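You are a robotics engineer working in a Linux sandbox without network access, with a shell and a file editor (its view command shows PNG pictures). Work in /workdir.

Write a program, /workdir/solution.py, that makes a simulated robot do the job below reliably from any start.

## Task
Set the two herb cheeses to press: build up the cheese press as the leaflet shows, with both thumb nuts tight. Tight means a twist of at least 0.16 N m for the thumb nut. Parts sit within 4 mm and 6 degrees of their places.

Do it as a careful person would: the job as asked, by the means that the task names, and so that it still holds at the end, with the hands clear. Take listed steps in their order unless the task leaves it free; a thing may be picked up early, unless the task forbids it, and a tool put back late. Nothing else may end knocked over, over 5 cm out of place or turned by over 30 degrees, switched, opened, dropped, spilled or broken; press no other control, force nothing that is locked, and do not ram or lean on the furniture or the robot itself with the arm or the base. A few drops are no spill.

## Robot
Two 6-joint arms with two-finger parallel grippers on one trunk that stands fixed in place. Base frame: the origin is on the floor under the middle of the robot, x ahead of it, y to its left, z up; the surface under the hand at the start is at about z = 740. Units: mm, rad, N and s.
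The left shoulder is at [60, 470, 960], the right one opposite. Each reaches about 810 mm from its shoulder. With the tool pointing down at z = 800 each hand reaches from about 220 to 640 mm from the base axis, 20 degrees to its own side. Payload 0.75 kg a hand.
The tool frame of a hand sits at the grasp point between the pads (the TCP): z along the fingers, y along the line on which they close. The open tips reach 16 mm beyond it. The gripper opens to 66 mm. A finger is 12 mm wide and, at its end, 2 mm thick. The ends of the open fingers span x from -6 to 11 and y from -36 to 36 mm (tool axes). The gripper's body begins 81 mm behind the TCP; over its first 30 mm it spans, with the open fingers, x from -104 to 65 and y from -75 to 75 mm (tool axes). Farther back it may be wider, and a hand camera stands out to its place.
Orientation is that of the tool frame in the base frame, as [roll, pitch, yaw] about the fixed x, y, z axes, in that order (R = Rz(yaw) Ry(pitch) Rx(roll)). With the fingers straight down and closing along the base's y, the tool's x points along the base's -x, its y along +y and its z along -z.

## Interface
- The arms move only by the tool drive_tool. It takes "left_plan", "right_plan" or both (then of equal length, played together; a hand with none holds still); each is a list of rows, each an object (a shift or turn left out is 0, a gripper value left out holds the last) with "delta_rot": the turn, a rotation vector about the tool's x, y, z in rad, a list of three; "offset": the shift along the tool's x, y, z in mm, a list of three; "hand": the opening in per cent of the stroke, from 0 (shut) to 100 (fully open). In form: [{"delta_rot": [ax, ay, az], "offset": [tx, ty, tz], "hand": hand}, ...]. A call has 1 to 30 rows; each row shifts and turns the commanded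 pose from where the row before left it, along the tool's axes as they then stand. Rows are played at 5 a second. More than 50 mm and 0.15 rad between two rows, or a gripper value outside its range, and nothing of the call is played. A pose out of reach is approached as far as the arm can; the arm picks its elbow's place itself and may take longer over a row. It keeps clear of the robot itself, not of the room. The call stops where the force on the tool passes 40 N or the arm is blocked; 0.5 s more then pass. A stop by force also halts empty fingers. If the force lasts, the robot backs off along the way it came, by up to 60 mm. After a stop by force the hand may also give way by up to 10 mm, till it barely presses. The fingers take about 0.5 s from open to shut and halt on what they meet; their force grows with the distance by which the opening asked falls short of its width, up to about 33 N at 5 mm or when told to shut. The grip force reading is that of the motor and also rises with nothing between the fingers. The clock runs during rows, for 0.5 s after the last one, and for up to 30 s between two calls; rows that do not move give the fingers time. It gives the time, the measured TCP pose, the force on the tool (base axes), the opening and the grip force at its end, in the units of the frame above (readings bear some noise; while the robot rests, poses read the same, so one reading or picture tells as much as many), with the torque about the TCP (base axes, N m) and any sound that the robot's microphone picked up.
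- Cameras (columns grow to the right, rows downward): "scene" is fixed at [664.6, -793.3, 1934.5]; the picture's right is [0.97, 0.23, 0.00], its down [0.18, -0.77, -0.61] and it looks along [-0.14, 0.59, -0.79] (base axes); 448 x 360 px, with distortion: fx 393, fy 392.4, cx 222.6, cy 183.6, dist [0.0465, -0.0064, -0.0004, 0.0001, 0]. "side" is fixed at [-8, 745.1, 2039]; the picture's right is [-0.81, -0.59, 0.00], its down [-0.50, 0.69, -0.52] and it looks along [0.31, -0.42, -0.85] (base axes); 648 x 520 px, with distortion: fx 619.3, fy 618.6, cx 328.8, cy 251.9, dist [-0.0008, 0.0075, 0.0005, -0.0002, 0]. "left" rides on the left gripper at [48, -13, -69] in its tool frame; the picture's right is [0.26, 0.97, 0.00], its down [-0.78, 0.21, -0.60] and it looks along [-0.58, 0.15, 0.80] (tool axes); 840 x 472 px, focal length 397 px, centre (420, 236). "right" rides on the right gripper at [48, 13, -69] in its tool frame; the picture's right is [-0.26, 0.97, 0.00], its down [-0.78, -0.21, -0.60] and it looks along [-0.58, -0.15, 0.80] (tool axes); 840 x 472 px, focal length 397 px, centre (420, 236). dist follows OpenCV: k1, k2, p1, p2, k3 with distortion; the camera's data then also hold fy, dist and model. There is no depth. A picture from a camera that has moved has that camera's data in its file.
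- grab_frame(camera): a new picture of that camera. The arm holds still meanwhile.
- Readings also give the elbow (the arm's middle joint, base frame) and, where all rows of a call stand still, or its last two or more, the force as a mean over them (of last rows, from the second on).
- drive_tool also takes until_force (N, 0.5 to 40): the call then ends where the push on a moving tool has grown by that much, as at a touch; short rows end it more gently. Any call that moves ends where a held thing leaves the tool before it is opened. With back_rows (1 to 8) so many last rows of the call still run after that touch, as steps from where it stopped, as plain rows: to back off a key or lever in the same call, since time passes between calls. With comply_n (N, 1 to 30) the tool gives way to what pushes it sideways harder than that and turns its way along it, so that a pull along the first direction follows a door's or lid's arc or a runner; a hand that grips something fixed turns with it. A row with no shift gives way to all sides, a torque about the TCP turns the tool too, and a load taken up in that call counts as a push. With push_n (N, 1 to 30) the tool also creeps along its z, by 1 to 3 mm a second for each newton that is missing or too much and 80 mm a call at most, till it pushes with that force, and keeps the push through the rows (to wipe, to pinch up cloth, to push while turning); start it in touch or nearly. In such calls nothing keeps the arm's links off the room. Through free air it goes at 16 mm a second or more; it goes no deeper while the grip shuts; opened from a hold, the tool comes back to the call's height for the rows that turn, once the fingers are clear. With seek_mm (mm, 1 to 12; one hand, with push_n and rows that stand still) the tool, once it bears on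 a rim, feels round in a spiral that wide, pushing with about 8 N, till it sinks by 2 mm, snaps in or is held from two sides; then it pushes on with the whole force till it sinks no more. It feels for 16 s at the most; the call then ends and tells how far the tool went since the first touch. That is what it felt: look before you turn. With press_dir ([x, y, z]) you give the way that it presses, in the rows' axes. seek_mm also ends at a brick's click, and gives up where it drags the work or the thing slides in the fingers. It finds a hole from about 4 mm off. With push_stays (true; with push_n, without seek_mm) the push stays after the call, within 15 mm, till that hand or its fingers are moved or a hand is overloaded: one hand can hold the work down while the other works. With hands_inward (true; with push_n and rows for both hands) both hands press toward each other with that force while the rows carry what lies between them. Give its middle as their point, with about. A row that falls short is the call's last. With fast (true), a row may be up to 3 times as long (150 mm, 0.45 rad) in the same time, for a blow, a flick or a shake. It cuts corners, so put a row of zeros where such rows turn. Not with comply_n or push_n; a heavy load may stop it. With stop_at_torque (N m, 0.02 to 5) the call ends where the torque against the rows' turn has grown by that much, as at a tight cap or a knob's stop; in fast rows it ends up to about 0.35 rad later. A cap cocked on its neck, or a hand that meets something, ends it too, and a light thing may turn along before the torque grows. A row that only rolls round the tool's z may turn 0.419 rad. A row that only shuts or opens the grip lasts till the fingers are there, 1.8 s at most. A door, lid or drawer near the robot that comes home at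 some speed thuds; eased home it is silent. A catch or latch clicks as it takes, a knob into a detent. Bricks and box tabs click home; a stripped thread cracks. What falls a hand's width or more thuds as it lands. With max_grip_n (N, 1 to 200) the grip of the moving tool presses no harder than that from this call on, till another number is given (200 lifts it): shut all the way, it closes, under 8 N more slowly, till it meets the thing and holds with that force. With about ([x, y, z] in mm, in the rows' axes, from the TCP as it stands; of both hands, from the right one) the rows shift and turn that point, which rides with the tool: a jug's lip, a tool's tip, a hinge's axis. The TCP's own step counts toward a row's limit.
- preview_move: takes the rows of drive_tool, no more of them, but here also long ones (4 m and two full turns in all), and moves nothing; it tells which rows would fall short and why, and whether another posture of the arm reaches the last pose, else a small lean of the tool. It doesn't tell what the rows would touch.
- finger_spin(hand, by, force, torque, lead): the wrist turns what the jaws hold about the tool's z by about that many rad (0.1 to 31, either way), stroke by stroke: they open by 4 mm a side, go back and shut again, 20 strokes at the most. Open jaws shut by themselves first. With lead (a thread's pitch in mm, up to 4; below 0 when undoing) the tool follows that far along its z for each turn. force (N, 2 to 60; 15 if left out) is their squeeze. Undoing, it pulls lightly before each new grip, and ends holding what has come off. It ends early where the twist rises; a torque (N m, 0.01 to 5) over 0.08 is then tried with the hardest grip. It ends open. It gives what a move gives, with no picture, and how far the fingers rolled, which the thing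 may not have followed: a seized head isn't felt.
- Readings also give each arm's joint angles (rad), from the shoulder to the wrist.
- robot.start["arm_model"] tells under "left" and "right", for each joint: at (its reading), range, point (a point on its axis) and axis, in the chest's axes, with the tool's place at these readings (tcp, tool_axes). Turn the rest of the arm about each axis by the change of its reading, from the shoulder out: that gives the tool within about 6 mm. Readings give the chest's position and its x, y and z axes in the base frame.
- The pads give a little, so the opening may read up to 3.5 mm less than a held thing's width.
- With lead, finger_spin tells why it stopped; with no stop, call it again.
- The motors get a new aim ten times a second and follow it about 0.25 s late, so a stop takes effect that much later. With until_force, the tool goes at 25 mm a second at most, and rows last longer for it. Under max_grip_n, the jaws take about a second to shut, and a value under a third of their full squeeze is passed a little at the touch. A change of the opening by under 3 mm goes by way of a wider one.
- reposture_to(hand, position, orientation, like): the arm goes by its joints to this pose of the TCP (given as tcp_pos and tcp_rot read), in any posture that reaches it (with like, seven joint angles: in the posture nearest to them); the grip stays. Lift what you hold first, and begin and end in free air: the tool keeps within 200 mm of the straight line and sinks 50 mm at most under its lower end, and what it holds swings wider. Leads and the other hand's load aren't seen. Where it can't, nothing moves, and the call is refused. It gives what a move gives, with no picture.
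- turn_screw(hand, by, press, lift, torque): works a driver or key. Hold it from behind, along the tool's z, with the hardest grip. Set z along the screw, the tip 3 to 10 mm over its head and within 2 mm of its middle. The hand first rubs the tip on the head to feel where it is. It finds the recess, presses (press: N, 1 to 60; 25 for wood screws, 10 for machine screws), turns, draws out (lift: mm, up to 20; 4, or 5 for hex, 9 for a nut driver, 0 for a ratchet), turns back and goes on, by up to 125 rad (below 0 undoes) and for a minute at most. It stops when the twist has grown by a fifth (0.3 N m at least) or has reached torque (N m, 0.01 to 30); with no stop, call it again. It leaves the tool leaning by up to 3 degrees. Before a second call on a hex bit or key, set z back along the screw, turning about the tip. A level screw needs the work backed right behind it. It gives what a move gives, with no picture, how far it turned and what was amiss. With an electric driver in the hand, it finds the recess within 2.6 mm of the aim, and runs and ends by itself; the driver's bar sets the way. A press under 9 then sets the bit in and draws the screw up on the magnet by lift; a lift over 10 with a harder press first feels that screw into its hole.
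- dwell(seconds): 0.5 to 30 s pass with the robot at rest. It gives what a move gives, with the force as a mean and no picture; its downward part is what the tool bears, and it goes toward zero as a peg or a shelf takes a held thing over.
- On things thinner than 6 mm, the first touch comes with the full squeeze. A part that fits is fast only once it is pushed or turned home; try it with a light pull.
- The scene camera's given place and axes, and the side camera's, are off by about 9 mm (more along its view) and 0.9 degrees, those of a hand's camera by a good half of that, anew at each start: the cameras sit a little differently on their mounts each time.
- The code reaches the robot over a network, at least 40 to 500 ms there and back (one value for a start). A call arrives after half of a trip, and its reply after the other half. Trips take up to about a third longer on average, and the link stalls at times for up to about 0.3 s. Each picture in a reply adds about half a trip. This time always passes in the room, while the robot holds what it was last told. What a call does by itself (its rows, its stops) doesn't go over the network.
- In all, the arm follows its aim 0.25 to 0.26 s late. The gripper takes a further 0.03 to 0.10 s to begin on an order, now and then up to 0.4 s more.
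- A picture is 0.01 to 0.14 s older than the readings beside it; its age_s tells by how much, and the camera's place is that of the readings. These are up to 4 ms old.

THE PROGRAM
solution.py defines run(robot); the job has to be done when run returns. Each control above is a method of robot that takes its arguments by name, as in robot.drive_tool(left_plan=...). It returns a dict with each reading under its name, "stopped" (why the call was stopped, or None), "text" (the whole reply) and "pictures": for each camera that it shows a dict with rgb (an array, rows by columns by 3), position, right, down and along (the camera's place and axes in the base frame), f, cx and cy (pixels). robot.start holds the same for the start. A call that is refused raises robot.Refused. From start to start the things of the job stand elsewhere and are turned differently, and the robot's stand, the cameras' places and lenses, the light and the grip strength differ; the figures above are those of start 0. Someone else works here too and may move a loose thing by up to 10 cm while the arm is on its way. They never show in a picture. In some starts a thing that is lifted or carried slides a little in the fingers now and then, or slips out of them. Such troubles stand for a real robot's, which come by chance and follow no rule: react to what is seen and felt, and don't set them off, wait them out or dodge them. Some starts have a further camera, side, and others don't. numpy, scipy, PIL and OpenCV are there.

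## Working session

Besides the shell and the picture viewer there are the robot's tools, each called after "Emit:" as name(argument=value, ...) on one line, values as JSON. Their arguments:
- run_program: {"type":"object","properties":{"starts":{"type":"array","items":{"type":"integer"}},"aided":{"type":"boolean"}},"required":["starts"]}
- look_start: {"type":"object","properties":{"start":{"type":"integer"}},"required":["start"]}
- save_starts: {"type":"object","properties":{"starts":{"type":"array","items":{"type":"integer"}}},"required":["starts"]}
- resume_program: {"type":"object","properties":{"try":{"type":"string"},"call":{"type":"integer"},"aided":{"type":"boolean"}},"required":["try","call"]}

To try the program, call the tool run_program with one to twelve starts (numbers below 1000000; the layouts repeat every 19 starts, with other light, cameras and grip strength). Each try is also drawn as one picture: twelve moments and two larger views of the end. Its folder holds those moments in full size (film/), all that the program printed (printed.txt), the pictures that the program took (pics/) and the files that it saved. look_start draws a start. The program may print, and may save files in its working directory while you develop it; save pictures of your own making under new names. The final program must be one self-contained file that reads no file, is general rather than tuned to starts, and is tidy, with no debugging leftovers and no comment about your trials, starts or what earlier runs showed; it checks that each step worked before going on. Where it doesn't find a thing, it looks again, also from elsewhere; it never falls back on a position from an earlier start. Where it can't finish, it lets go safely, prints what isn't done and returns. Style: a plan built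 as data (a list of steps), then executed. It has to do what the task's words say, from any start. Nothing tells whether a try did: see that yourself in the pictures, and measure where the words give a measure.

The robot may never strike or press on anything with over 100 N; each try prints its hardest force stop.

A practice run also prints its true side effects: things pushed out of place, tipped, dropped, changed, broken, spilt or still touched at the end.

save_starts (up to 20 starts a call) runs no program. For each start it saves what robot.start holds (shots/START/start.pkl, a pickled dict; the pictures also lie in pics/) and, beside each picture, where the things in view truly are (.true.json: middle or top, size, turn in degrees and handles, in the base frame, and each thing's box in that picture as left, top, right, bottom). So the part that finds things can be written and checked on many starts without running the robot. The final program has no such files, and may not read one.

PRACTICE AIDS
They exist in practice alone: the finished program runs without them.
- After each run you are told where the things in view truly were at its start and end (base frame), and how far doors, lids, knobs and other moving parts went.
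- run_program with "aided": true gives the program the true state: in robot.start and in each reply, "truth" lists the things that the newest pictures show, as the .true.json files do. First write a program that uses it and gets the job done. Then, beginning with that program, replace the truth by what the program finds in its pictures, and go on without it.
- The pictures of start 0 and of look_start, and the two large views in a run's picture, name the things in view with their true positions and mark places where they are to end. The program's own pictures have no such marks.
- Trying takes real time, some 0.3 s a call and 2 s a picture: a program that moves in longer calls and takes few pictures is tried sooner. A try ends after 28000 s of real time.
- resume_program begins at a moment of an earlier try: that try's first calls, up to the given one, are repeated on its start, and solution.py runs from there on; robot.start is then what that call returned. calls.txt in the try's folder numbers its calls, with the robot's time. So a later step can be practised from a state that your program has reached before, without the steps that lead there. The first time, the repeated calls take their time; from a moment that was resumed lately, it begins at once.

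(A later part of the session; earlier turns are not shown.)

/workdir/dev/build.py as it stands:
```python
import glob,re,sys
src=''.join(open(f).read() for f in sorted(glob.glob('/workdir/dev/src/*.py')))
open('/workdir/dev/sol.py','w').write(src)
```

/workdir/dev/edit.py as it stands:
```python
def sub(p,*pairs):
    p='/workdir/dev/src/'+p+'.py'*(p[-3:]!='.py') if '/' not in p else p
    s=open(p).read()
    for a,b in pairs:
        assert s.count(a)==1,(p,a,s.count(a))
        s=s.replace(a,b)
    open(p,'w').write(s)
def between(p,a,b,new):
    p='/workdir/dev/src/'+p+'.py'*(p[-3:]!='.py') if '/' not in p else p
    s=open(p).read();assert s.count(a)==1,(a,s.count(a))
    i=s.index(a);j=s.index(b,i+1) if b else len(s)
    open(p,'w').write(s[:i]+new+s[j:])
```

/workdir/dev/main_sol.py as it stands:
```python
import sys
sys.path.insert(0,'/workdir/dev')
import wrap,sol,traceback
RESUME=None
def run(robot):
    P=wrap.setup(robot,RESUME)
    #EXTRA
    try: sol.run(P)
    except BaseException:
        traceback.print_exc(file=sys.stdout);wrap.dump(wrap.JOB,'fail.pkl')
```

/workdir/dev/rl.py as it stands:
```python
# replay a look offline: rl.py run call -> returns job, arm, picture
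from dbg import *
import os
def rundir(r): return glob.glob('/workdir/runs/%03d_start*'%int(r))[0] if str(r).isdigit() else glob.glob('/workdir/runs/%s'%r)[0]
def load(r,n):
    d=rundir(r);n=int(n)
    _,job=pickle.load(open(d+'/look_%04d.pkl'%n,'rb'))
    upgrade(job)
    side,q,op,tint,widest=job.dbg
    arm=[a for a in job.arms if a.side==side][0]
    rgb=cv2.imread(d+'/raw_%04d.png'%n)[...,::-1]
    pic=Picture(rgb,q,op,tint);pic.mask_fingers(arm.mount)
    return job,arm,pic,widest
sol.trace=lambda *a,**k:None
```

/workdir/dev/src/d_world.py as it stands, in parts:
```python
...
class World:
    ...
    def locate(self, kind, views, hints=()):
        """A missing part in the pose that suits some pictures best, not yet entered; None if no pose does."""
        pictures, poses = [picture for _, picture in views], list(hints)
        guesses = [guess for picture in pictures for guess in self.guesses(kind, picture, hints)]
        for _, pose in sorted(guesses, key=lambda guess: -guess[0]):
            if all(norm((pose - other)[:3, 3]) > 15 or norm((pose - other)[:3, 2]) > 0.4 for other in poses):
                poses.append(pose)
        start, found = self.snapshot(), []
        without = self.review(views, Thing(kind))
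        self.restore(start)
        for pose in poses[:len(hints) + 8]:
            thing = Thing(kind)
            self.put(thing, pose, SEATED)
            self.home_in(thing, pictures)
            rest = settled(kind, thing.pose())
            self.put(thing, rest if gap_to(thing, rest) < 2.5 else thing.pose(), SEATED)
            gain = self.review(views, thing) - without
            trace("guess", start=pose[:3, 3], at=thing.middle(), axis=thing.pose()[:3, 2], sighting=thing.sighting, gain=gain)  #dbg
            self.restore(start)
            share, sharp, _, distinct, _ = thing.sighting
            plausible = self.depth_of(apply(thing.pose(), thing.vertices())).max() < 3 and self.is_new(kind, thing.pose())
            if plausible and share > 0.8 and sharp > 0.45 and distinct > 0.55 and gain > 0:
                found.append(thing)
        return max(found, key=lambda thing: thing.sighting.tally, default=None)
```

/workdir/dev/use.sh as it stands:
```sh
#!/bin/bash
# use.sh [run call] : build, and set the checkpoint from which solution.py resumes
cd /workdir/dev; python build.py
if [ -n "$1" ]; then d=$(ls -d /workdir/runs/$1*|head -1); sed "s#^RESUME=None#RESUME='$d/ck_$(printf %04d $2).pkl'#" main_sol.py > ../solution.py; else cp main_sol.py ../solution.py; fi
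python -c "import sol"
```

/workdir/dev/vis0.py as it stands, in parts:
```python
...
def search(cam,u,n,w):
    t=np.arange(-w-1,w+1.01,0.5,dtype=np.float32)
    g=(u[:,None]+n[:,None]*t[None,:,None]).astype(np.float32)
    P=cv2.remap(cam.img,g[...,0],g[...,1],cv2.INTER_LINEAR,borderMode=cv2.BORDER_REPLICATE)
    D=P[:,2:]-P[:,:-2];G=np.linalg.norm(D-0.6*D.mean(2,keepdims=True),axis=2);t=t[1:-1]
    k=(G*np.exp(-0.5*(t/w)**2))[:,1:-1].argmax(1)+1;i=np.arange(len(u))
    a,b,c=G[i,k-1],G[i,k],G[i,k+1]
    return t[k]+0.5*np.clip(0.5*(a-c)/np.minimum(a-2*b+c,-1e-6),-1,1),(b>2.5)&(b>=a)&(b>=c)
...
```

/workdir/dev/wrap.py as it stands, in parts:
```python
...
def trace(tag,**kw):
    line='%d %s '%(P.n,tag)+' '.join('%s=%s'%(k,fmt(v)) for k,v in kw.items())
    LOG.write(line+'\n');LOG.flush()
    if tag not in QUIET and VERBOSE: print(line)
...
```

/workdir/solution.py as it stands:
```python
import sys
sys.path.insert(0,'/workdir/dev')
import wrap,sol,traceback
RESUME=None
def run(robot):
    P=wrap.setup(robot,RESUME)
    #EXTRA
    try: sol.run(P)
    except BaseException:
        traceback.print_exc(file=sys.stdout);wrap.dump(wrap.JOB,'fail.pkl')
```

```bash
cd /workdir/dev; export OMP_NUM_THREADS=1; grep -H -E " (examined|SETBACK) " ../runs/033*/trace.txt ../runs/034_start2[12356]/trace.txt | cut -c1-150 | grep -B1 examined | head -50; (timeout 550 python t54.py 033_start6:{512,593}:spring 033_start6:774:washer 033_start6:897:nut 034_start22:101:tray 034_start23:262:grid -v > a.out 2>&1 &) ; timeout 550 python t54.py 034_start26:747:washer 034_start27:698:washer 034_start21:792:washer 034_start21:355:mould 034_start25:111:grid -v | awk '/->/{print;n=0;next} {if(n++<4)print}'; sleep 20; awk '/->/{print;n=0;next} {if(n++<4)print}' a.out
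```

```text
../runs/033_start6/trace.txt:503 SETBACK why=INJECTED drop of the spring
../runs/033_start6/trace.txt:512 examined spot=[353.60 -335.37 750.00] found=[344.46 -322.13 748.68] axis=[-0.52 0.86 -0.00]
../runs/033_start6/trace.txt:584 SETBACK why=INJECTED drop of the spring
../runs/033_start6/trace.txt:593 examined spot=[322.03 -177.03 750.00] found=[341.24 -184.15 748.93] axis=[-0.97 0.23 0.00]
../runs/033_start6/trace.txt:757 SETBACK why=INJECTED drop of the nut
../runs/033_start6/trace.txt:774 examined spot=[559.54 -230.12 750.00] found=[523.68 -148.37 747.63] axis=[-0.08 -0.07 -0.99]
../runs/033_start6/trace.txt:881 SETBACK why=INJECTED drop of the nut
../runs/033_start6/trace.txt:897 examined spot=[353.93 121.57 750.00] found=[387.61 203.05 746.32] axis=[0.01 -0.01 1.00]
--
../runs/034_start21/trace.txt:341 SETBACK why=the mould is not where it was
../runs/034_start21/trace.txt:355 examined spot=[583.75 460.14 750.00] found=[513.86 481.65 769.43] axis=[-0.01 0.00 1.00]
../runs/034_start21/trace.txt:776 SETBACK why=the right arm stopped short (stopped in row 28 (right hand): the held thing left the tool; the commanded
../runs/034_start21/trace.txt:792 examined spot=[402.24 -226.09 750.00] found=[436.80 -303.61 751.95] axis=[0.05 -0.05 1.00]
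../runs/034_start22/trace.txt:91 SETBACK why=the tray is not where it was
../runs/034_start22/trace.txt:101 examined spot=[260.15 27.63 750.00] found=[313.24 23.39 752.04] axis=[-0.02 0.00 1.00]
../runs/034_start22/trace.txt:261 SETBACK why=the mould is not where it was
../runs/034_start22/trace.txt:268 examined spot=[581.69 312.50 750.00] found=[581.78 313.11 769.15] axis=[-0.01 0.00 1.00]
--
../runs/034_start23/trace.txt:255 SETBACK why=the fingers missed the grid
../runs/034_start23/trace.txt:262 examined spot=[590.18 189.83 750.00] found=[587.84 195.45 742.47] axis=[0.00 0.00 1.00]
--
../runs/034_start25/trace.txt:103 SETBACK why=the grid is not where it was
../runs/034_start25/trace.txt:111 examined spot=[581.42 138.99 742.32] found=[581.41 139.21 742.59] axis=[-0.00 0.00 1.00]
../runs/034_start26/trace.txt:740 SETBACK why=the washer is not where it was
../runs/034_start26/trace.txt:747 examined spot=[555.17 -545.41 750.00] found=[554.75 -543.50 743.02] axis=[-0.00 0.00 1.00]
034_start26 747 washer -> ('[554.71 -543.49 743.19]', '[-0.00 0.00 1.00]', '(3.00 0.77 1.00 1.00 56.30)') truth [((564, -541, 743), 0), ((523, -166, 907), 0)] 4s
   [505.68 45.63 906.90] [0.00 0.00 1.00] (0.00 0.00 0.00 0.00 0.00) 0
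   [554.71 -543.49 743.19] [-0.00 0.00 1.00] (3.00 0.77 1.00 1.00 56.30) 48
   [554.68 -543.51 743.09] [-0.00 0.00 1.00] (3.00 0.70 1.00 1.00 46.35) 36
   [788.89 -173.57 749.99] [-0.54 0.02 0.84] (1.00 0.39 0.76 0.59 -2.70) -10
034_start27 698 washer -> ('[364.12 -339.86 743.15]', '[0.00 0.00 1.00]', '(3.00 0.64 1.00 1.00 42.65)') truth [((301, -92, 907), 0), ((360, -340, 743), 0)] 5s
   [449.10 63.54 907.12] [-0.00 -0.00 1.00] (0.00 0.00 0.00 0.00 0.00) 0
   [364.12 -339.86 743.15] [0.00 0.00 1.00] (3.00 0.64 1.00 1.00 42.65) 34
   [364.16 -339.88 743.13] [0.00 -0.00 1.00] (3.00 0.57 1.00 1.00 32.00) 6
   [796.52 -192.74 773.31] [-0.13 -0.19 0.97] (1.00 0.21 1.00 0.72 -3.10) -13
034_start21 792 washer -> ('[436.79 -303.59 752.49]', '[0.05 -0.01 1.00]', '(3.00 0.68 1.00 0.98 45.00)') truth [((245, -245, 743), 0), ((429, -304, 751), 0)] 7s
   [227.43 -74.53 893.08] [-0.58 -0.75 0.31] (0.39 0.69 0.00 0.00 -6.70) -20
   [441.79 -302.47 743.00] [0.00 0.00 1.00] (0.00 0.00 0.00 0.00 0.00) 0
   [436.79 -303.59 752.49] [0.05 -0.01 1.00] (3.00 0.68 1.00 0.98 45.00) 17
   [840.77 -128.02 749.68] [0.22 0.17 0.96] (1.00 0.63 1.00 0.57 5.65) -6
034_start21 355 mould -> ('[513.82 481.64 769.44]', '[-0.01 0.00 1.00]', '(3.00 0.87 0.93 0.90 238.70)') truth [((368, -66, 792), 0), ((506, 480, 770), 0)] 9s
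   [371.78 -85.00 785.60] [0.02 0.03 1.00] (0.24 0.89 1.00 1.00 9.80) 10
   [513.82 481.64 769.44] [-0.01 0.00 1.00] (3.00 0.87 0.93 0.90 238.70) 242
   [514.10 481.58 770.30] [0.00 0.00 -1.00] (3.00 0.91 0.91 0.88 108.40) 108
   [513.90 481.62 769.48] [-0.01 0.00 1.00] (3.00 0.88 0.92 0.89 238.45) 231
034_start25 111 grid -> ('[581.35 139.21 742.62]', '[-0.00 0.00 1.00]', '(2.72 0.79 1.00 1.00 165.80)') truth [((584, 138, 757), 0)] 10s
   [446.49 -50.46 759.06] [0.07 0.00 1.00] (0.29 0.26 0.00 0.00 -55.60) -63
   [581.34 139.20 742.58] [-0.00 0.00 1.00] (2.72 0.78 1.00 1.00 162.80) 142
   [581.34 139.20 742.57] [-0.00 0.00 1.00] (2.72 0.79 1.00 1.00 164.80) 166
   [581.35 139.21 742.62] [-0.00 0.00 1.00] (2.72 0.79 1.00 1.00 165.80) 159
033_start6 512 spring -> ('[344.37 -322.27 748.69]', '[-0.52 0.86 -0.00]', '(3.00 0.82 0.99 0.99 50.80)') truth [((347, -321, 749), 90), ((355, -403, 758), 0)] 10s
   [441.36 -144.60 870.35] [-0.00 -0.02 1.00] (0.00 0.00 0.00 0.00 0.00) 6
   [344.37 -322.27 748.69] [-0.52 0.86 -0.00] (3.00 0.82 0.99 0.99 50.80) 61
   [344.49 -322.30 748.71] [0.52 -0.86 0.00] (3.00 0.72 0.99 0.99 38.40) 49
   [344.37 -322.21 748.66] [-0.52 0.86 -0.00] (3.00 0.82 0.99 0.99 49.80) 56
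033_start6 593 spring -> ('[341.07 -184.20 748.92]', '[0.97 -0.23 0.00]', '(3.00 0.83 0.99 0.99 51.00)') truth [((344, -183, 749), 90), ((433, -161, 886), 0)] 9s
   [494.94 86.66 850.02] [-0.15 0.06 0.99] (0.36 0.33 0.00 0.00 -12.80) -0
   [341.24 -184.20 748.91] [-0.97 0.23 0.00] (3.00 0.76 0.98 0.98 40.60) 46
   [341.17 -184.19 748.95] [-0.97 0.24 0.00] (3.00 0.81 0.98 0.98 46.60) 63
   [341.07 -184.20 748.92] [0.97 -0.23 0.00] (3.00 0.83 0.99 0.99 51.00) 54
033_start6 774 washer -> ('[754.66 -317.57 783.74]', '[0.07 0.22 0.97]', '(1.91 0.47 0.98 0.75 5.40)') truth [((433, -160, 907), 0), ((463, 48, 907), 0)] 12s
   [755.78 -318.72 782.94] [-0.02 0.21 0.98] (1.92 0.44 0.98 0.82 5.05) 14
   [772.54 -220.36 774.13] [0.38 0.33 0.87] (1.00 0.45 1.00 0.62 2.70) 6
   [838.98 -218.60 748.02] [0.32 0.21 0.92] (1.00 0.65 0.87 0.60 4.25) 2
   [754.66 -317.57 783.74] [0.07 0.22 0.97] (1.91 0.47 0.98 0.75 5.40) 12
033_start6 897 nut -> ('[387.55 202.83 746.25]', '[-0.00 0.00 -1.00]', '(3.00 0.57 1.00 1.00 36.60)') truth [((392, 203, 749), 180), ((433, -159, 927), 0)] 11s
   [483.00 28.49 932.85] [-0.30 0.45 0.84] (0.32 0.45 0.10 0.10 -24.60) -17
   [388.57 205.40 752.73] [-0.50 -0.86 -0.15] (2.56 0.28 0.74 0.50 -59.00) -63
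   [387.04 202.43 748.15] [0.44 0.82 -0.36] (2.57 0.36 0.93 0.73 -16.85) -18
   [387.67 202.96 746.19] [0.01 -0.01 1.00] (1.92 0.69 1.00 1.00 52.70) 58
034_start22 101 tray -> ('[313.36 23.35 751.15]', '[-0.01 0.00 1.00]', '(2.65 0.81 0.99 0.99 372.80)') truth [((316, 20, 751), 0)] 9s
```

```bash
cd /workdir/dev; cat > /tmp/e.py <<'EOF'
import sys
sys.path.insert(0,'/workdir/dev')
from edit import *
sub('d_world',
("share, sharp, _, distinct, _ = thing.sighting","share, sharp, _, distinct, tally = thing.sighting"),
("distinct > 0.55 and gain > 0:","distinct > 0.55 and tally > 15 and gain > 0:"))
EOF
python /tmp/e.py; ./use.sh; cd ../runs; awk '$1>40 && $1<215' 034_start21/trace.txt | grep -v -E " (guess|lift) " | cut -c1-190 | head -150
```

```text
47 step name=fit the tray t=131.50 cpu=17.84 wall=126.67
47 plan arm=left cost=4.15 direct=True tilt=0.00 slant=(0 0 0) at=[385.63 301.12 740.37] lie=0.70
52 hover sighting=(0.57 0.64 1.00 1.00 24.40) moved=[-0.08 0.32 -0.07]
53 lower height=33.97 astray=3.36 force=[0.40 0.30 0.90]
54 lower height=14.71 astray=0.36 force=[1.30 0.00 1.30]
55 lower height=5.98 astray=0.43 force=[0.80 -0.40 1.30]
56 lower height=2.41 astray=0.79 force=[1.40 -0.40 0.50]
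57 lower height=0.13 astray=0.68 force=[1.30 -0.70 1.30]
58 hover sighting=(0.42 0.59 0.99 0.99 11.40) moved=[0.21 0.02 -0.05]
58 lower height=26.33 astray=0.54 force=[1.30 -0.70 1.30]
59 lower height=23.85 astray=0.46 force=[1.40 0.00 2.10]
60 lower height=22.76 astray=0.46 force=[0.50 -0.10 1.70]
61 lower height=19.48 astray=0.45 force=[0.70 0.20 1.20]
62 lower height=16.51 astray=0.68 force=[0.30 0.50 0.80]
63 lower height=12.94 astray=0.62 force=[0.70 -0.60 1.90]
64 lower height=8.36 astray=0.89 force=[0.70 -0.10 1.10]
65 lower height=3.38 astray=1.27 force=[0.10 0.70 1.50]
66 lower height=-0.38 astray=0.95 force=[1.50 0.50 0.80]
66 down short=-0.38
67 shut opening=2.20
71 truth kind=tray err=[-0.05 -0.37 0.93] yaw=0.19 tilt=(0.00 0.33) inhand=[3.26 43.84 10.69] base=True
71 held sighting=(0.05 0.62 0.88 0.88 1.00) at=[3.22 43.44 22.62] axis=[0.01 0.00 -1.00] press=(0.08 0.75 1.00 1.00 5.60)
71 lower height=27.47 astray=1.94 force=[0.10 -0.60 0.80]
72 lower height=11.10 astray=1.09 force=[0.60 -1.20 0.00]
73 lower height=3.60 astray=1.92 force=[0.10 0.80 0.90]
74 lower height=-3.34 astray=3.68 force=[-2.20 4.50 -0.10]
75 truth kind=tray err=[-0.51 0.15 1.64] yaw=-0.27 tilt=(1.00 1.35) inhand=[2.89 43.28 9.89] base=True
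75 held sighting=(0.05 0.75 0.88 0.88 3.00) at=[3.28 43.41 22.52] axis=[0.01 0.01 -1.00] press=(0.06 0.83 1.00 1.00 5.20)
75 lower height=17.77 astray=3.51 force=[-2.20 4.50 -0.10]
76 lower height=18.63 astray=0.99 force=[-0.70 2.20 0.20]
77 lower height=17.80 astray=2.01 force=[-1.00 -1.10 0.00]
78 lower height=15.31 astray=1.86 force=[-0.20 -1.80 0.30]
79 lower height=11.80 astray=1.25 force=[0.70 -3.10 -0.80]
80 lower height=10.32 astray=0.79 force=[0.70 -1.30 -0.80]
81 lower height=9.38 astray=0.72 force=[-0.10 0.00 0.50]
82 lower height=6.59 astray=0.72 force=[-0.70 0.10 1.00]
83 lower height=3.86 astray=1.54 force=[-2.80 5.60 3.70]
84 lower height=3.76 astray=1.34 force=[-2.80 6.70 8.40]
85 jiggle force=[-0.30 -1.00 4.90]
85 lower height=3.81 astray=0.55 force=[-0.30 -1.00 4.90]
86 truth kind=tray err=[-1.03 -0.67 1.66] yaw=-0.11 tilt=(0.00 0.40) inhand=[2.38 44.11 9.79] base=True
86 held sighting=(0.05 0.62 0.88 0.88 1.00) at=[3.33 43.39 22.45] axis=[0.01 0.01 -1.00] press=(0.05 0.80 1.00 1.00 4.00)
87 lower height=3.68 astray=1.24 force=[0.50 -4.40 -1.80]
88 lower height=3.77 astray=1.33 force=[1.20 -0.50 -1.20]
89 lower height=4.15 astray=0.57 force=[0.30 -1.40 -1.20]
90 lower height=4.26 astray=1.05 force=[-1.70 1.90 -0.60]
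91 lower height=4.27 astray=1.27 force=[-1.20 3.60 2.90]
92 lower height=3.97 astray=1.41 force=[-1.60 3.10 6.10]
93 jiggle force=[-1.60 2.70 -1.20]
93 lower height=6.33 astray=1.77 force=[-1.60 2.70 -1.20]
94 lower height=6.22 astray=1.62 force=[-0.50 0.60 -0.30]
95 lower height=6.22 astray=1.65 force=[-0.90 1.90 2.00]
96 lower height=5.12 astray=1.25 force=[-1.00 3.00 0.20]
97 lower height=4.16 astray=1.44 force=[-2.80 6.10 2.40]
98 lower height=3.96 astray=1.55 force=[-1.80 4.30 6.80]
99 truth kind=tray err=[-0.25 -0.36 1.53] yaw=-0.26 tilt=(0.00 0.34) inhand=[3.20 43.82 9.90] base=True
99 held sighting=(0.05 0.75 0.88 0.88 3.00) at=[3.35 43.38 22.43] axis=[0.01 0.01 -1.00] press=(0.05 0.73 1.00 1.00 3.60)
100 lower height=12.77 astray=1.89 force=[-0.20 -0.10 -2.90]
101 lower height=13.53 astray=1.00 force=[0.40 1.20 -2.40]
102 lower height=15.16 astray=1.78 force=[-0.50 3.60 -1.10]
103 lower height=15.13 astray=4.89 force=[2.20 -3.10 -1.70]
104 lower height=11.85 astray=2.37 force=[1.30 -1.10 -0.50]
105 lower height=11.08 astray=1.92 force=[-3.10 3.90 -0.70]
106 lower height=8.48 astray=0.53 force=[-2.80 4.90 0.60]
107 lower height=8.29 astray=0.63 force=[-2.60 2.60 -0.50]
108 lower height=5.75 astray=1.27 force=[-1.20 2.40 0.90]
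109 lower height=3.86 astray=1.54 force=[-2.70 3.70 3.60]
110 lower height=3.66 astray=1.63 force=[-2.70 3.40 7.80]
111 jiggle force=[-4.60 5.20 5.90]
111 lower height=3.54 astray=1.57 force=[-4.60 5.20 5.90]
112 truth kind=tray err=[-0.43 -0.37 1.82] yaw=-0.29 tilt=(0.00 0.55) inhand=[3.04 43.82 9.55] base=True
112 held sighting=(0.05 0.81 0.88 0.88 4.00) at=[3.37 43.37 22.37] axis=[0.01 0.01 -1.00] press=(0.05 0.91 1.00 1.00 5.60)
112 placed short=3.54 error=[1.35 -0.74 3.58] tilt=0.55
115 truth kind=tray err=[-0.76 -0.54 0.54] yaw=0.40 tilt=(0.00 0.10) inhand=[2.71 43.96 10.81] base=True
115 held sighting=(0.05 0.75 0.88 0.88 3.00) at=[3.38 43.36 22.35] axis=[0.01 0.01 -1.00] press=(0.08 0.88 1.00 1.00 7.60)
115 lower height=26.86 astray=2.89 force=[0.90 -0.90 0.50]
116 lower height=12.38 astray=1.48 force=[1.10 -0.60 1.00]
117 lower height=3.80 astray=0.22 force=[0.60 0.00 -0.10]
118 lower height=0.90 astray=1.14 force=[1.30 -0.30 0.10]
119 lower height=-1.86 astray=2.02 force=[-0.40 1.70 -0.10]
120 truth kind=tray err=[-0.72 -0.38 1.28] yaw=0.37 tilt=(1.00 0.49) inhand=[2.78 43.79 10.04] base=True
120 held sighting=(0.05 0.62 0.88 0.88 1.00) at=[3.39 43.35 22.32] axis=[0.01 0.01 -1.00] press=(0.06 0.92 0.92 0.92 5.80)
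120 lower height=19.12 astray=2.05 force=[-0.40 1.70 -0.10]
121 lower height=14.86 astray=3.50 force=[-2.30 5.80 0.00]
122 lower height=12.84 astray=1.22 force=[-2.60 3.80 -0.10]
123 lower height=9.00 astray=1.40 force=[1.30 -3.60 1.70]
124 lower height=8.80 astray=1.50 force=[-0.30 0.50 2.60]
125 lower height=4.15 astray=1.84 force=[-3.20 4.30 0.40]
126 lower height=4.12 astray=1.30 force=[-2.30 3.10 3.40]
127 lower height=4.18 astray=1.32 force=[-2.50 4.80 8.40]
128 jiggle force=[-2.60 5.50 4.50]
128 lower height=4.28 astray=1.95 force=[-2.60 5.50 4.50]
129 truth kind=tray err=[-0.78 -1.01 1.24] yaw=-0.64 tilt=(0.00 0.40) inhand=[2.69 44.43 10.09] base=True
129 held sighting=(0.05 0.81 0.88 0.88 4.00) at=[3.39 43.34 22.31] axis=[0.01 0.01 -1.00] press=(0.05 0.82 1.00 0.82 4.60)
130 lower height=4.15 astray=1.52 force=[0.40 -0.20 -2.20]
131 lower height=4.45 astray=1.36 force=[-0.20 0.60 -1.30]
132 lower height=4.66 astray=1.67 force=[0.70 1.20 -0.40]
133 lower height=4.66 astray=1.67 force=[-1.50 4.50 0.60]
134 lower height=4.11 astray=2.12 force=[-0.40 4.90 5.40]
135 jiggle force=[-2.10 3.10 -1.60]
135 lower height=4.78 astray=1.88 force=[-2.10 3.10 -1.60]
136 lower height=4.78 astray=1.81 force=[-1.90 3.10 0.40]
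137 lower height=4.74 astray=2.11 force=[-0.50 1.90 3.30]
138 lower height=4.15 astray=2.44 force=[-1.10 4.00 6.40]
139 truth kind=tray err=[-0.99 -1.09 1.34] yaw=-0.92 tilt=(0.00 0.48) inhand=[2.47 44.51 9.96] base=True
139 held sighting=(0.05 0.62 0.88 0.88 1.00) at=[3.37 43.34 22.30] axis=[0.01 0.01 -1.00] press=(0.05 0.91 1.00 0.18 5.60)
140 lower height=11.58 astray=2.17 force=[-0.80 0.30 -2.60]
141 lower height=12.08 astray=2.17 force=[0.00 0.20 -2.80]
142 lower height=12.93 astray=3.27 force=[0.90 -1.30 -2.70]
143 lower height=12.53 astray=2.46 force=[0.20 0.10 -0.80]
144 lower height=14.05 astray=2.19 force=[-1.70 3.60 -1.10]
145 lower height=14.32 astray=4.13 force=[-0.80 1.70 -0.10]
146 lower height=9.90 astray=2.20 force=[-3.40 5.50 0.20]
147 lower height=8.31 astray=1.32 force=[-1.60 5.00 0.00]
148 lower height=6.21 astray=1.33 force=[-2.80 5.10 0.00]
149 lower height=6.11 astray=1.07 force=[-2.10 5.50 0.40]
150 lower height=3.81 astray=0.74 force=[-2.20 8.10 1.20]
151 lower height=3.52 astray=0.82 force=[-3.00 6.90 4.10]
152 jiggle force=[-2.80 4.80 3.10]
152 lower height=3.33 astray=2.10 force=[-2.80 4.80 3.10]
153 lower height=3.23 astray=2.39 force=[-3.60 8.50 6.90]
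154 truth kind=tray err=[-1.03 -1.03 2.20] yaw=-0.88 tilt=(0.00 0.15) inhand=[2.42 44.44 9.07] base=True
154 held sighting=(0.05 0.75 0.88 0.88 3.00) at=[3.35 43.35 22.27] axis=[0.01 0.01 -1.00] press=(0.05 0.91 1.00 0.36 5.60)
154 placed short=3.23 error=[2.06 -0.05 3.20] tilt=0.15
157 truth kind=tray err=[-1.13 -0.64 1.10] yaw=0.25 tilt=(0.00 0.15) inhand=[2.35 44.03 10.12] base=True
157 held sighting=(0.05 0.81 0.88 0.88 4.00) at=[3.36 43.34 22.23] axis=[0.01 0.01 -1.00] press=(0.08 0.94 0.94 0.88 8.20)
157 lower height=27.30 astray=3.04 force=[0.80 0.10 0.80]
158 lower height=11.32 astray=1.86 force=[0.20 -0.70 1.20]
159 lower height=4.23 astray=1.96 force=[0.30 -0.50 0.40]
160 lower height=-1.43 astray=3.24 force=[-0.80 2.50 0.20]
161 truth kind=tray err=[-0.74 -1.16 0.85] yaw=0.39 tilt=(1.00 0.53) inhand=[2.73 44.57 10.33] base=True
161 held sighting=(0.05 0.81 0.88 0.88 4.00) at=[3.36 43.34 22.18] axis=[0.01 0.01 -1.00] press=(0.06 0.83 1.00 1.00 5.20)
161 lower height=19.55 astray=3.28 force=[-0.80 2.50 0.20]
162 lower height=16.45 astray=3.09 force=[-2.80 3.80 0.90]
163 lower height=14.43 astray=1.33 force=[-1.40 4.10 -0.80]
164 lower height=11.04 astray=1.15 force=[-3.10 5.90 -0.30]
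165 lower height=9.51 astray=1.49 force=[-1.30 2.60 0.60]
166 lower height=9.21 astray=1.62 force=[-2.20 3.50 3.70]
167 lower height=8.71 astray=1.84 force=[-3.10 5.80 9.00]
168 jiggle force=[-3.50 4.30 7.60]
168 lower height=8.67 astray=1.84 force=[-3.50 4.30 7.60]
169 truth kind=tray err=[-0.71 -0.57 -3.31] yaw=-1.09 tilt=(0.00 0.89) inhand=[2.77 43.91 14.49] base=True
169 held sighting=(0.05 0.06 0.88 0.88 -8.00) at=[3.36 43.34 22.17] axis=[0.01 0.01 -1.00] press=(0.06 0.42 1.00 1.00 0.20)
169 placed short=8.67 error=[1.58 -0.64 8.72] tilt=0.89
172 truth kind=tray err=[0.33 -1.38 -3.61] yaw=-0.27 tilt=(1.00 0.15) inhand=[3.69 44.83 15.03] base=True
172 held sighting=(0.05 0.06 0.88 0.88 -8.00) at=[3.35 43.36 22.40] axis=[0.01 0.01 -1.00] press=(0.08 0.81 0.94 0.88 5.60)
172 lower height=27.01 astray=4.30 force=[0.10 -0.60 0.10]
173 lower height=10.15 astray=1.89 force=[0.30 -0.90 0.50]
174 lower height=2.85 astray=1.99 force=[-0.80 1.00 0.30]
175 lower height=-0.92 astray=2.79 force=[-1.90 2.50 -0.20]
```

```bash
cd /workdir/runs; cat > /tmp/st.py <<'EOF'
import glob,re,sys,collections
stat=collections.defaultdict(list)
for pat in sys.argv[1:]:
  for d in sorted(glob.glob('/workdir/runs/%s_*'%pat)):
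    cur=None;rec=None
    for l in open(d+'/trace.txt'):
        p=l.split()
        if len(p)<2 or not p[0].isdigit(): continue
        if p[1]=='step':
            if rec: rec['n']=int(p[0])-rec['s'];stat[cur].append(rec)
            cur=re.search(r'name=(.*) t=',l).group(1).replace('first ','').replace('second ','');rec=dict(s=int(p[0]),j=0,pl=0,sb=0,d=d[-7:])
        elif rec:
            if p[1]=='jiggle': rec['j']+=1
            if p[1]=='placed': rec['pl']+=1
            if p[1]=='SETBACK': rec['sb']+=1
for k,v in stat.items():
    print(k,len(v),'calls',sorted(r['n'] for r in v)[len(v)//2],'| jig/placed/setbacks:',' '.join('%s:%d/%d/%d'%(r['d'].split('t')[-1],r['j'],r['pl'],r['sb']) for r in v if r['j'] or r['pl']>1 or r['sb']))
EOF
python /tmp/st.py 034; python /tmp/st.py 031 030
```

```text
fit the tray 12 calls 66 | jig/placed/setbacks: 21:8/5/1 22:1/1/1 23:8/3/0 27:0/2/0 28:1/2/0
fit the grid 12 calls 59 | jig/placed/setbacks: 23:0/1/1 25:0/1/1 30:1/1/0 32:0/1/1
fit the mould 22 calls 47 | jig/placed/setbacks: 21:0/1/1 22:1/2/1 24:0/5/1 24:0/2/1 29:0/1/1
fit the cheese 16 calls 49 | jig/placed/setbacks: 21:0/2/0 22:0/2/0 24:0/1/1 27:0/1/1
fit the follower 16 calls 45 | jig/placed/setbacks: 25:0/2/0
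make room for the last parts 8 calls 0 | jig/placed/setbacks: 
fit the bar 8 calls 55 | jig/placed/setbacks: 24:1/1/0 25:1/1/0 32:2/1/0
fit the spring 16 calls 52 | jig/placed/setbacks: 24:1/1/0 25:1/2/0 26:1/1/0 31:4/5/1 32:1/1/0
fit the washer 16 calls 47 | jig/placed/setbacks: 21:0/1/1 22:4/4/0 25:1/1/0 25:3/2/0 26:3/3/2 27:0/1/1 32:1/2/0
fit the nut 16 calls 44 | jig/placed/setbacks: 
tighten the nut 15 calls 138 | jig/placed/setbacks: 22:0/0/1 24:0/0/2 27:0/0/1 32:0/0/1
fit the tray 2 calls 170 | jig/placed/setbacks: 17:0/6/1 5:0/2/0
fit the grid 2 calls 78 | jig/placed/setbacks: 5:0/2/0
fit the mould 4 calls 43 | jig/placed/setbacks: 
fit the cheese 4 calls 44 | jig/placed/setbacks: 
fit the follower 3 calls 45 | jig/placed/setbacks: 
make room for the last parts 1 calls 0 | jig/placed/setbacks: 
fit the bar 1 calls 214 | jig/placed/setbacks: 17:0/7/0
fit the nut 1 calls 44 | jig/placed/setbacks: 
tighten the nut 2 calls 157 | jig/placed/setbacks: 8:0/0/1
```

```bash
cd /workdir/runs; awk '$1>62 && $1<150' 034_start23/trace.txt | grep -v -E " (guess|lift) " | cut -c1-170 | head -110
```

```text
63 lower height=13.10 astray=1.64 force=[-0.70 1.40 0.70]
64 lower height=10.42 astray=2.40 force=[0.00 -0.40 1.00]
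65 lower height=6.50 astray=0.52 force=[-0.20 -0.30 1.50]
66 lower height=1.89 astray=0.92 force=[0.00 0.80 0.80]
67 lower height=-0.60 astray=1.04 force=[0.10 0.50 1.60]
67 down short=-0.60
68 shut opening=2.20
71 truth kind=tray err=[0.16 -0.41 5.13] yaw=0.54 tilt=(1.00 0.13) inhand=[3.32 43.18 6.75] base=True
71 held sighting=(0.10 0.61 0.81 0.81 0.60) at=[3.24 43.69 22.87] axis=[0.00 -0.00 -1.00] press=(0.08 0.76 1.00 0.94 6.20)
72 lower height=27.41 astray=1.53 force=[-0.80 -0.40 0.80]
73 lower height=16.66 astray=0.96 force=[-0.40 -0.80 0.70]
74 lower height=13.17 astray=0.69 force=[0.40 -0.90 0.50]
75 lower height=9.82 astray=1.32 force=[-0.30 1.90 0.60]
76 lower height=5.30 astray=1.79 force=[-0.20 2.00 1.00]
77 lower height=-0.14 astray=3.06 force=[-3.00 5.20 1.10]
78 lower height=-0.46 astray=2.01 force=[-1.40 1.90 1.40]
79 lower height=-0.50 astray=3.18 force=[-1.80 2.40 4.10]
80 lower height=-0.57 astray=3.81 force=[-0.60 0.90 9.60]
80 set short=-0.57 level=True
85 plan arm=right cost=5.52 direct=True tilt=12.00 slant=(0 0 0) at=[322.17 26.89 740.25] lie=0.14
91 hover sighting=(0.47 0.73 1.00 1.00 32.60) moved=[-0.08 -0.32 -0.21]
92 lower height=31.86 astray=2.27 force=[0.40 0.60 1.20]
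93 lower height=15.52 astray=1.11 force=[-0.10 0.60 0.80]
94 lower height=5.49 astray=1.17 force=[0.30 0.30 0.20]
95 lower height=0.49 astray=0.45 force=[0.00 0.50 1.00]
96 hover sighting=(0.40 0.73 1.00 1.00 28.00) moved=[0.43 0.27 -0.04]
96 lower height=25.97 astray=0.99 force=[0.00 0.50 1.00]
97 lower height=19.46 astray=4.52 force=[-1.30 -5.40 1.40]
98 lower height=18.42 astray=1.12 force=[-2.70 -5.00 0.80]
99 lower height=15.02 astray=0.90 force=[-1.00 -4.60 1.30]
100 lower height=13.78 astray=1.38 force=[-0.30 -2.20 1.10]
101 lower height=12.15 astray=2.65 force=[0.50 1.30 0.70]
102 lower height=8.36 astray=1.16 force=[1.00 0.60 1.30]
103 lower height=5.14 astray=1.04 force=[0.50 -0.40 0.80]
104 lower height=-0.89 astray=3.04 force=[-1.70 -4.80 2.90]
104 down short=-0.89
105 shut opening=2.10
108 truth kind=tray err=[0.46 0.72 2.15] yaw=-0.07 tilt=(0.00 0.27) inhand=[-0.73 -43.26 9.56] base=True
108 held sighting=(0.07 0.48 0.64 0.64 -4.40) at=[2.79 -43.44 22.27] axis=[-0.21 -0.00 -0.98] press=(0.06 0.92 1.00 1.00 6.80)
108 lower height=29.25 astray=1.79 force=[0.00 0.20 -0.10]
109 lower height=9.23 astray=0.98 force=[-0.20 0.60 0.10]
110 lower height=4.27 astray=1.32 force=[0.10 1.00 -0.10]
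111 lower height=2.17 astray=1.02 force=[-0.10 0.00 1.00]
112 lower height=0.07 astray=0.65 force=[0.60 0.10 0.80]
113 truth kind=tray err=[-0.05 0.33 2.29] yaw=0.02 tilt=(0.00 0.36) inhand=[-0.11 -43.22 9.25] base=True
113 held sighting=(0.07 0.43 0.64 0.64 -5.40) at=[2.84 -43.42 22.21] axis=[-0.21 -0.01 -0.98] press=(0.05 0.90 1.00 1.00 5.00)
113 lower height=21.11 astray=0.66 force=[0.60 0.10 0.80]
114 lower height=19.81 astray=0.53 force=[0.70 0.20 0.40]
115 lower height=17.49 astray=0.59 force=[0.10 -0.90 0.70]
116 lower height=14.29 astray=0.59 force=[0.50 0.20 0.50]
117 lower height=11.18 astray=0.71 force=[-0.20 0.50 0.30]
118 lower height=7.96 astray=0.93 force=[0.40 -0.20 0.30]
119 lower height=4.36 astray=1.06 force=[0.80 1.00 0.30]
120 lower height=3.16 astray=1.07 force=[-0.60 -0.50 5.80]
121 jiggle force=[-2.10 -3.00 4.20]
121 lower height=3.37 astray=0.72 force=[-2.10 -3.00 4.20]
122 lower height=3.26 astray=1.03 force=[0.60 -0.10 6.90]
123 truth kind=tray err=[-0.24 0.25 2.12] yaw=0.23 tilt=(0.00 0.21) inhand=[0.11 -43.14 9.36] base=True
123 held sighting=(0.07 0.35 0.64 0.64 -6.80) at=[2.86 -43.41 22.19] axis=[-0.21 -0.01 -0.98] press=(0.04 0.75 1.00 1.00 2.80)
124 lower height=4.00 astray=1.00 force=[2.90 3.70 -0.40]
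125 lower height=4.10 astray=1.14 force=[1.30 2.40 -0.70]
126 lower height=4.20 astray=1.27 force=[-0.50 -0.50 -1.20]
127 lower height=5.10 astray=0.97 force=[-2.60 -2.40 -0.20]
128 lower height=5.67 astray=0.39 force=[-2.10 -3.20 0.50]
129 lower height=3.83 astray=0.95 force=[-2.80 -2.70 1.10]
130 lower height=3.18 astray=1.31 force=[-7.00 -10.00 6.50]
131 jiggle force=[-4.00 -5.10 4.70]
131 lower height=3.12 astray=1.50 force=[-4.00 -5.10 4.70]
132 truth kind=tray err=[-0.75 0.11 2.26] yaw=-0.42 tilt=(0.00 0.21) inhand=[0.58 -42.90 9.10] base=True
132 held sighting=(0.07 0.40 0.64 0.64 -5.80) at=[2.86 -43.41 22.17] axis=[-0.21 -0.01 -0.98] press=(0.04 0.88 1.00 1.00 3.80)
133 lower height=5.02 astray=1.42 force=[0.70 0.60 -2.80]
134 lower height=5.22 astray=1.59 force=[2.10 2.90 -2.60]
135 lower height=3.73 astray=1.51 force=[3.00 3.50 -1.90]
136 lower height=3.44 astray=1.47 force=[2.00 3.50 -2.10]
137 lower height=3.41 astray=1.46 force=[2.00 3.40 0.80]
138 lower height=3.41 astray=1.17 force=[-0.40 -1.00 -0.70]
139 lower height=4.54 astray=1.11 force=[-3.30 -4.50 -0.30]
140 lower height=3.23 astray=1.36 force=[-5.50 -4.30 2.60]
141 lower height=3.03 astray=1.46 force=[-5.90 -7.00 6.90]
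142 jiggle force=[2.70 1.90 -1.50]
142 lower height=3.67 astray=1.64 force=[2.70 1.90 -1.50]
143 lower height=3.48 astray=1.82 force=[-0.40 -0.70 -0.60]
144 lower height=4.34 astray=1.59 force=[-5.40 -6.10 0.10]
145 lower height=3.44 astray=1.69 force=[-5.10 -6.40 3.70]
146 lower height=3.24 astray=1.79 force=[-6.20 -7.80 6.10]
147 truth kind=tray err=[-0.23 -0.17 2.14] yaw=-0.38 tilt=(0.00 0.29) inhand=[0.40 -43.45 9.24] base=True
147 held sighting=(0.07 0.45 0.64 0.64 -4.80) at=[2.88 -43.40 22.15] axis=[-0.21 -0.01 -0.98] press=(0.04 0.75 1.00 1.00 2.80)
147 placed short=3.24 error=[1.04 0.77 3.26] tilt=0.29
```

```bash
cd /workdir/runs; grep -n -E "washer|SETBACK" 034_start26/trace.txt | grep -v truth | cut -c1-150; awk '$1>765 && $1<850' 034_start26/trace.txt | grep -v -E " (guess|lift) " | cut -c1-170 | head -110
```

```text
635:685 step name=fit the first washer t=1070.00 cpu=100.27 wall=927.51
679:729 step name=fit the second washer t=1140.30 cpu=107.07 wall=984.51
689:740 SETBACK why=the washer is not where it was
781:819 SETBACK why=the washer does not go into its place
768 truth kind=washer err=[1.12 0.72 4.82] yaw=0.00 tilt=(2.00 0.81) inhand=[1.05 -0.18 11.45] base=True
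768 held sighting=(0.78 0.90 0.98 0.98 30.20) at=[6.73 0.18 16.98] axis=[-0.60 0.00 -0.80] press=(0.27 0.88 0.96 0.96 11.00)
768 lower height=9.63 astray=2.09 force=[4.90 6.50 -0.20]
769 lower height=2.85 astray=1.09 force=[5.20 6.40 0.50]
770 lower height=1.65 astray=0.93 force=[4.70 6.40 0.30]
771 lower height=-0.38 astray=1.19 force=[4.30 5.60 -0.30]
772 truth kind=washer err=[1.72 1.26 4.69] yaw=0.00 tilt=(1.00 0.15) inhand=[0.50 -0.24 11.98] base=True
772 held sighting=(0.80 0.72 0.98 0.98 16.80) at=[6.78 0.22 16.88] axis=[-0.60 0.00 -0.80] press=(0.40 0.97 0.97 0.97 19.60)
772 lower height=23.75 astray=1.14 force=[4.30 5.60 -0.30]
773 lower height=22.23 astray=0.76 force=[2.20 3.70 -0.90]
774 lower height=22.57 astray=1.06 force=[3.90 5.90 0.20]
775 lower height=17.94 astray=0.97 force=[4.50 5.50 0.50]
776 lower height=17.86 astray=0.85 force=[2.50 2.30 -0.80]
777 lower height=17.89 astray=0.53 force=[2.10 0.50 -1.40]
778 lower height=18.61 astray=1.14 force=[3.70 5.40 0.70]
779 lower height=16.13 astray=1.01 force=[4.50 3.10 0.10]
780 lower height=15.81 astray=1.08 force=[2.00 3.00 4.00]
781 jiggle force=[-1.30 -2.80 -0.60]
781 lower height=15.30 astray=1.10 force=[-1.30 -2.80 -0.60]
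782 lower height=16.35 astray=2.74 force=[-2.90 -3.80 -0.10]
783 lower height=18.10 astray=1.71 force=[-2.70 -4.40 0.30]
784 lower height=14.56 astray=0.81 force=[-3.70 -5.60 0.00]
785 lower height=14.57 astray=0.40 force=[-6.50 -6.40 2.70]
786 lower height=15.77 astray=2.61 force=[0.90 1.20 1.80]
787 lower height=15.19 astray=3.72 force=[3.10 3.10 5.90]
788 truth kind=washer err=[1.00 1.30 4.57] yaw=0.00 tilt=(10.00 8.29) inhand=[0.81 0.38 12.08] base=True
788 held sighting=(0.78 0.81 1.00 0.98 23.20) at=[7.10 0.26 16.73] axis=[-0.72 -0.00 -0.69] press=(0.43 0.85 0.95 0.95 16.00)
788 placed short=15.19 error=[2.48 -2.04 14.90] tilt=8.29
791 truth kind=washer err=[1.34 0.82 4.90] yaw=0.00 tilt=(3.00 2.34) inhand=[0.43 -0.12 12.21] base=True
791 held sighting=(0.80 0.87 0.98 0.98 26.80) at=[7.15 0.38 16.65] axis=[-0.73 -0.01 -0.68] press=(0.10 1.00 0.56 0.56 1.40)
793 truth kind=washer err=[0.70 0.78 4.57] yaw=0.00 tilt=(1.00 0.85) inhand=[1.00 0.35 12.03] base=True
793 held sighting=(0.80 0.87 0.98 0.98 26.80) at=[7.24 0.41 16.45] axis=[-0.74 -0.01 -0.68] press=(0.00 0.00 0.00 0.00 0.00)
793 lower height=17.87 astray=0.67 force=[4.30 5.30 -0.30]
794 lower height=8.75 astray=1.46 force=[3.50 4.20 -0.30]
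795 lower height=8.73 astray=0.65 force=[2.20 3.80 0.70]
796 lower height=6.67 astray=0.54 force=[1.80 3.00 0.70]
797 lower height=6.47 astray=0.65 force=[0.20 0.30 -0.40]
798 lower height=3.70 astray=2.39 force=[-2.90 -3.80 -0.10]
799 lower height=-0.79 astray=1.95 force=[-2.70 -3.90 -0.60]
800 truth kind=washer err=[0.75 1.50 5.25] yaw=0.00 tilt=(1.00 0.36) inhand=[0.07 0.80 12.08] base=True
800 held sighting=(0.78 0.93 0.98 0.98 30.20) at=[7.21 0.43 16.52] axis=[-0.73 -0.01 -0.68] press=(0.32 0.86 0.90 0.90 10.40)
800 lower height=23.20 astray=1.53 force=[-2.70 -3.90 -0.60]
801 lower height=21.12 astray=0.77 force=[-3.50 -3.60 -1.70]
802 lower height=21.35 astray=1.39 force=[-1.10 -2.40 0.50]
803 lower height=22.06 astray=2.13 force=[-0.90 -1.20 0.70]
804 lower height=18.67 astray=1.43 force=[1.00 0.90 0.90]
805 lower height=17.73 astray=0.72 force=[2.60 0.50 0.50]
806 lower height=14.70 astray=0.45 force=[1.80 2.00 0.00]
807 lower height=14.52 astray=0.07 force=[-0.60 -0.10 1.80]
808 lower height=13.94 astray=1.16 force=[-1.20 -0.70 3.90]
809 lower height=13.99 astray=1.12 force=[-1.30 -1.90 4.60]
810 jiggle force=[0.20 0.50 -1.10]
810 lower height=11.68 astray=0.78 force=[0.20 0.50 -1.10]
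811 lower height=10.47 astray=0.57 force=[-0.40 -1.10 1.00]
812 lower height=7.15 astray=1.22 force=[-1.60 -1.20 0.80]
813 lower height=3.33 astray=1.19 force=[-1.90 -3.30 1.40]
814 lower height=1.82 astray=1.02 force=[-3.60 -5.30 2.90]
815 lower height=1.49 astray=0.84 force=[-4.00 -4.60 4.70]
816 truth kind=washer err=[2.32 1.70 3.50] yaw=0.00 tilt=(19.00 16.26) inhand=[0.71 -0.16 12.10] base=True
816 held sighting=(0.57 0.97 0.78 0.75 11.20) at=[7.85 0.55 13.79] axis=[-0.89 -0.02 -0.45] press=(0.60 0.79 0.67 0.67 3.80)
816 placed short=1.49 error=[-1.89 2.75 3.07] tilt=16.26
819 truth kind=washer err=[-2.98 1.01 2.60] yaw=0.00 tilt=(2.00 2.12) inhand=[2.67 3.11 13.37] base=True
819 held sighting=(0.65 0.94 0.91 0.91 16.00) at=[7.21 0.33 16.94] axis=[-0.90 -0.02 -0.42] press=(0.00 0.00 0.00 0.00 0.00)
819 SETBACK why=the washer does not go into its place
821 truth kind=washer err=[2.82 0.36 5.28] yaw=0.00 tilt=(27.00 26.74) inhand=[-0.06 -2.36 13.14] base=True
821 held sighting=(0.67 0.92 0.92 0.92 15.60) at=[7.30 0.07 17.34] axis=[-0.91 -0.01 -0.41] press=(0.13 0.78 0.33 0.33 -7.80)
822 lower height=36.68 astray=2.54 force=[-0.70 1.00 1.50]
823 lower height=16.96 astray=1.24 force=[-0.90 -2.20 1.00]
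824 lower height=10.56 astray=2.38 force=[-2.80 -4.70 1.20]
825 lower height=6.77 astray=0.72 force=[-2.30 -4.80 1.00]
826 lower height=4.32 astray=1.21 force=[-2.60 -4.70 0.40]
827 lower height=0.13 astray=1.65 force=[-1.20 -5.00 2.10]
828 lower height=-0.10 astray=0.78 force=[-2.60 -4.20 2.20]
829 lower height=-0.20 astray=1.48 force=[-3.10 -6.60 4.80]
830 lower height=-0.19 astray=2.50 force=[-3.10 -7.00 5.60]
830 set short=-0.19 level=False
835 plan arm=left cost=5.69 direct=True tilt=22.00 slant=(0 0 0) at=[412.12 122.35 740.00] lie=0.00
840 hover sighting=(0.53 0.65 1.00 1.00 9.00) moved=[-0.69 0.52 -0.00]
841 lower height=46.15 astray=4.39 force=[0.00 -0.30 0.80]
842 lower height=22.37 astray=2.57 force=[1.10 -1.00 0.80]
843 lower height=7.19 astray=1.94 force=[0.20 0.40 1.20]
844 lower height=1.48 astray=2.64 force=[-1.50 1.30 1.20]
845 lower height=-2.26 astray=2.41 force=[-2.20 2.30 1.30]
846 hover sighting=(1.00 0.68 1.00 1.00 21.80) moved=[-0.18 0.33 0.04]
846 lower height=10.00 astray=2.07 force=[-2.20 2.30 1.30]
847 lower height=9.62 astray=1.26 force=[-1.60 1.30 0.90]
848 lower height=9.57 astray=1.72 force=[-1.30 1.00 1.40]
849 lower height=9.87 astray=2.69 force=[0.90 -0.10 1.20]
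```

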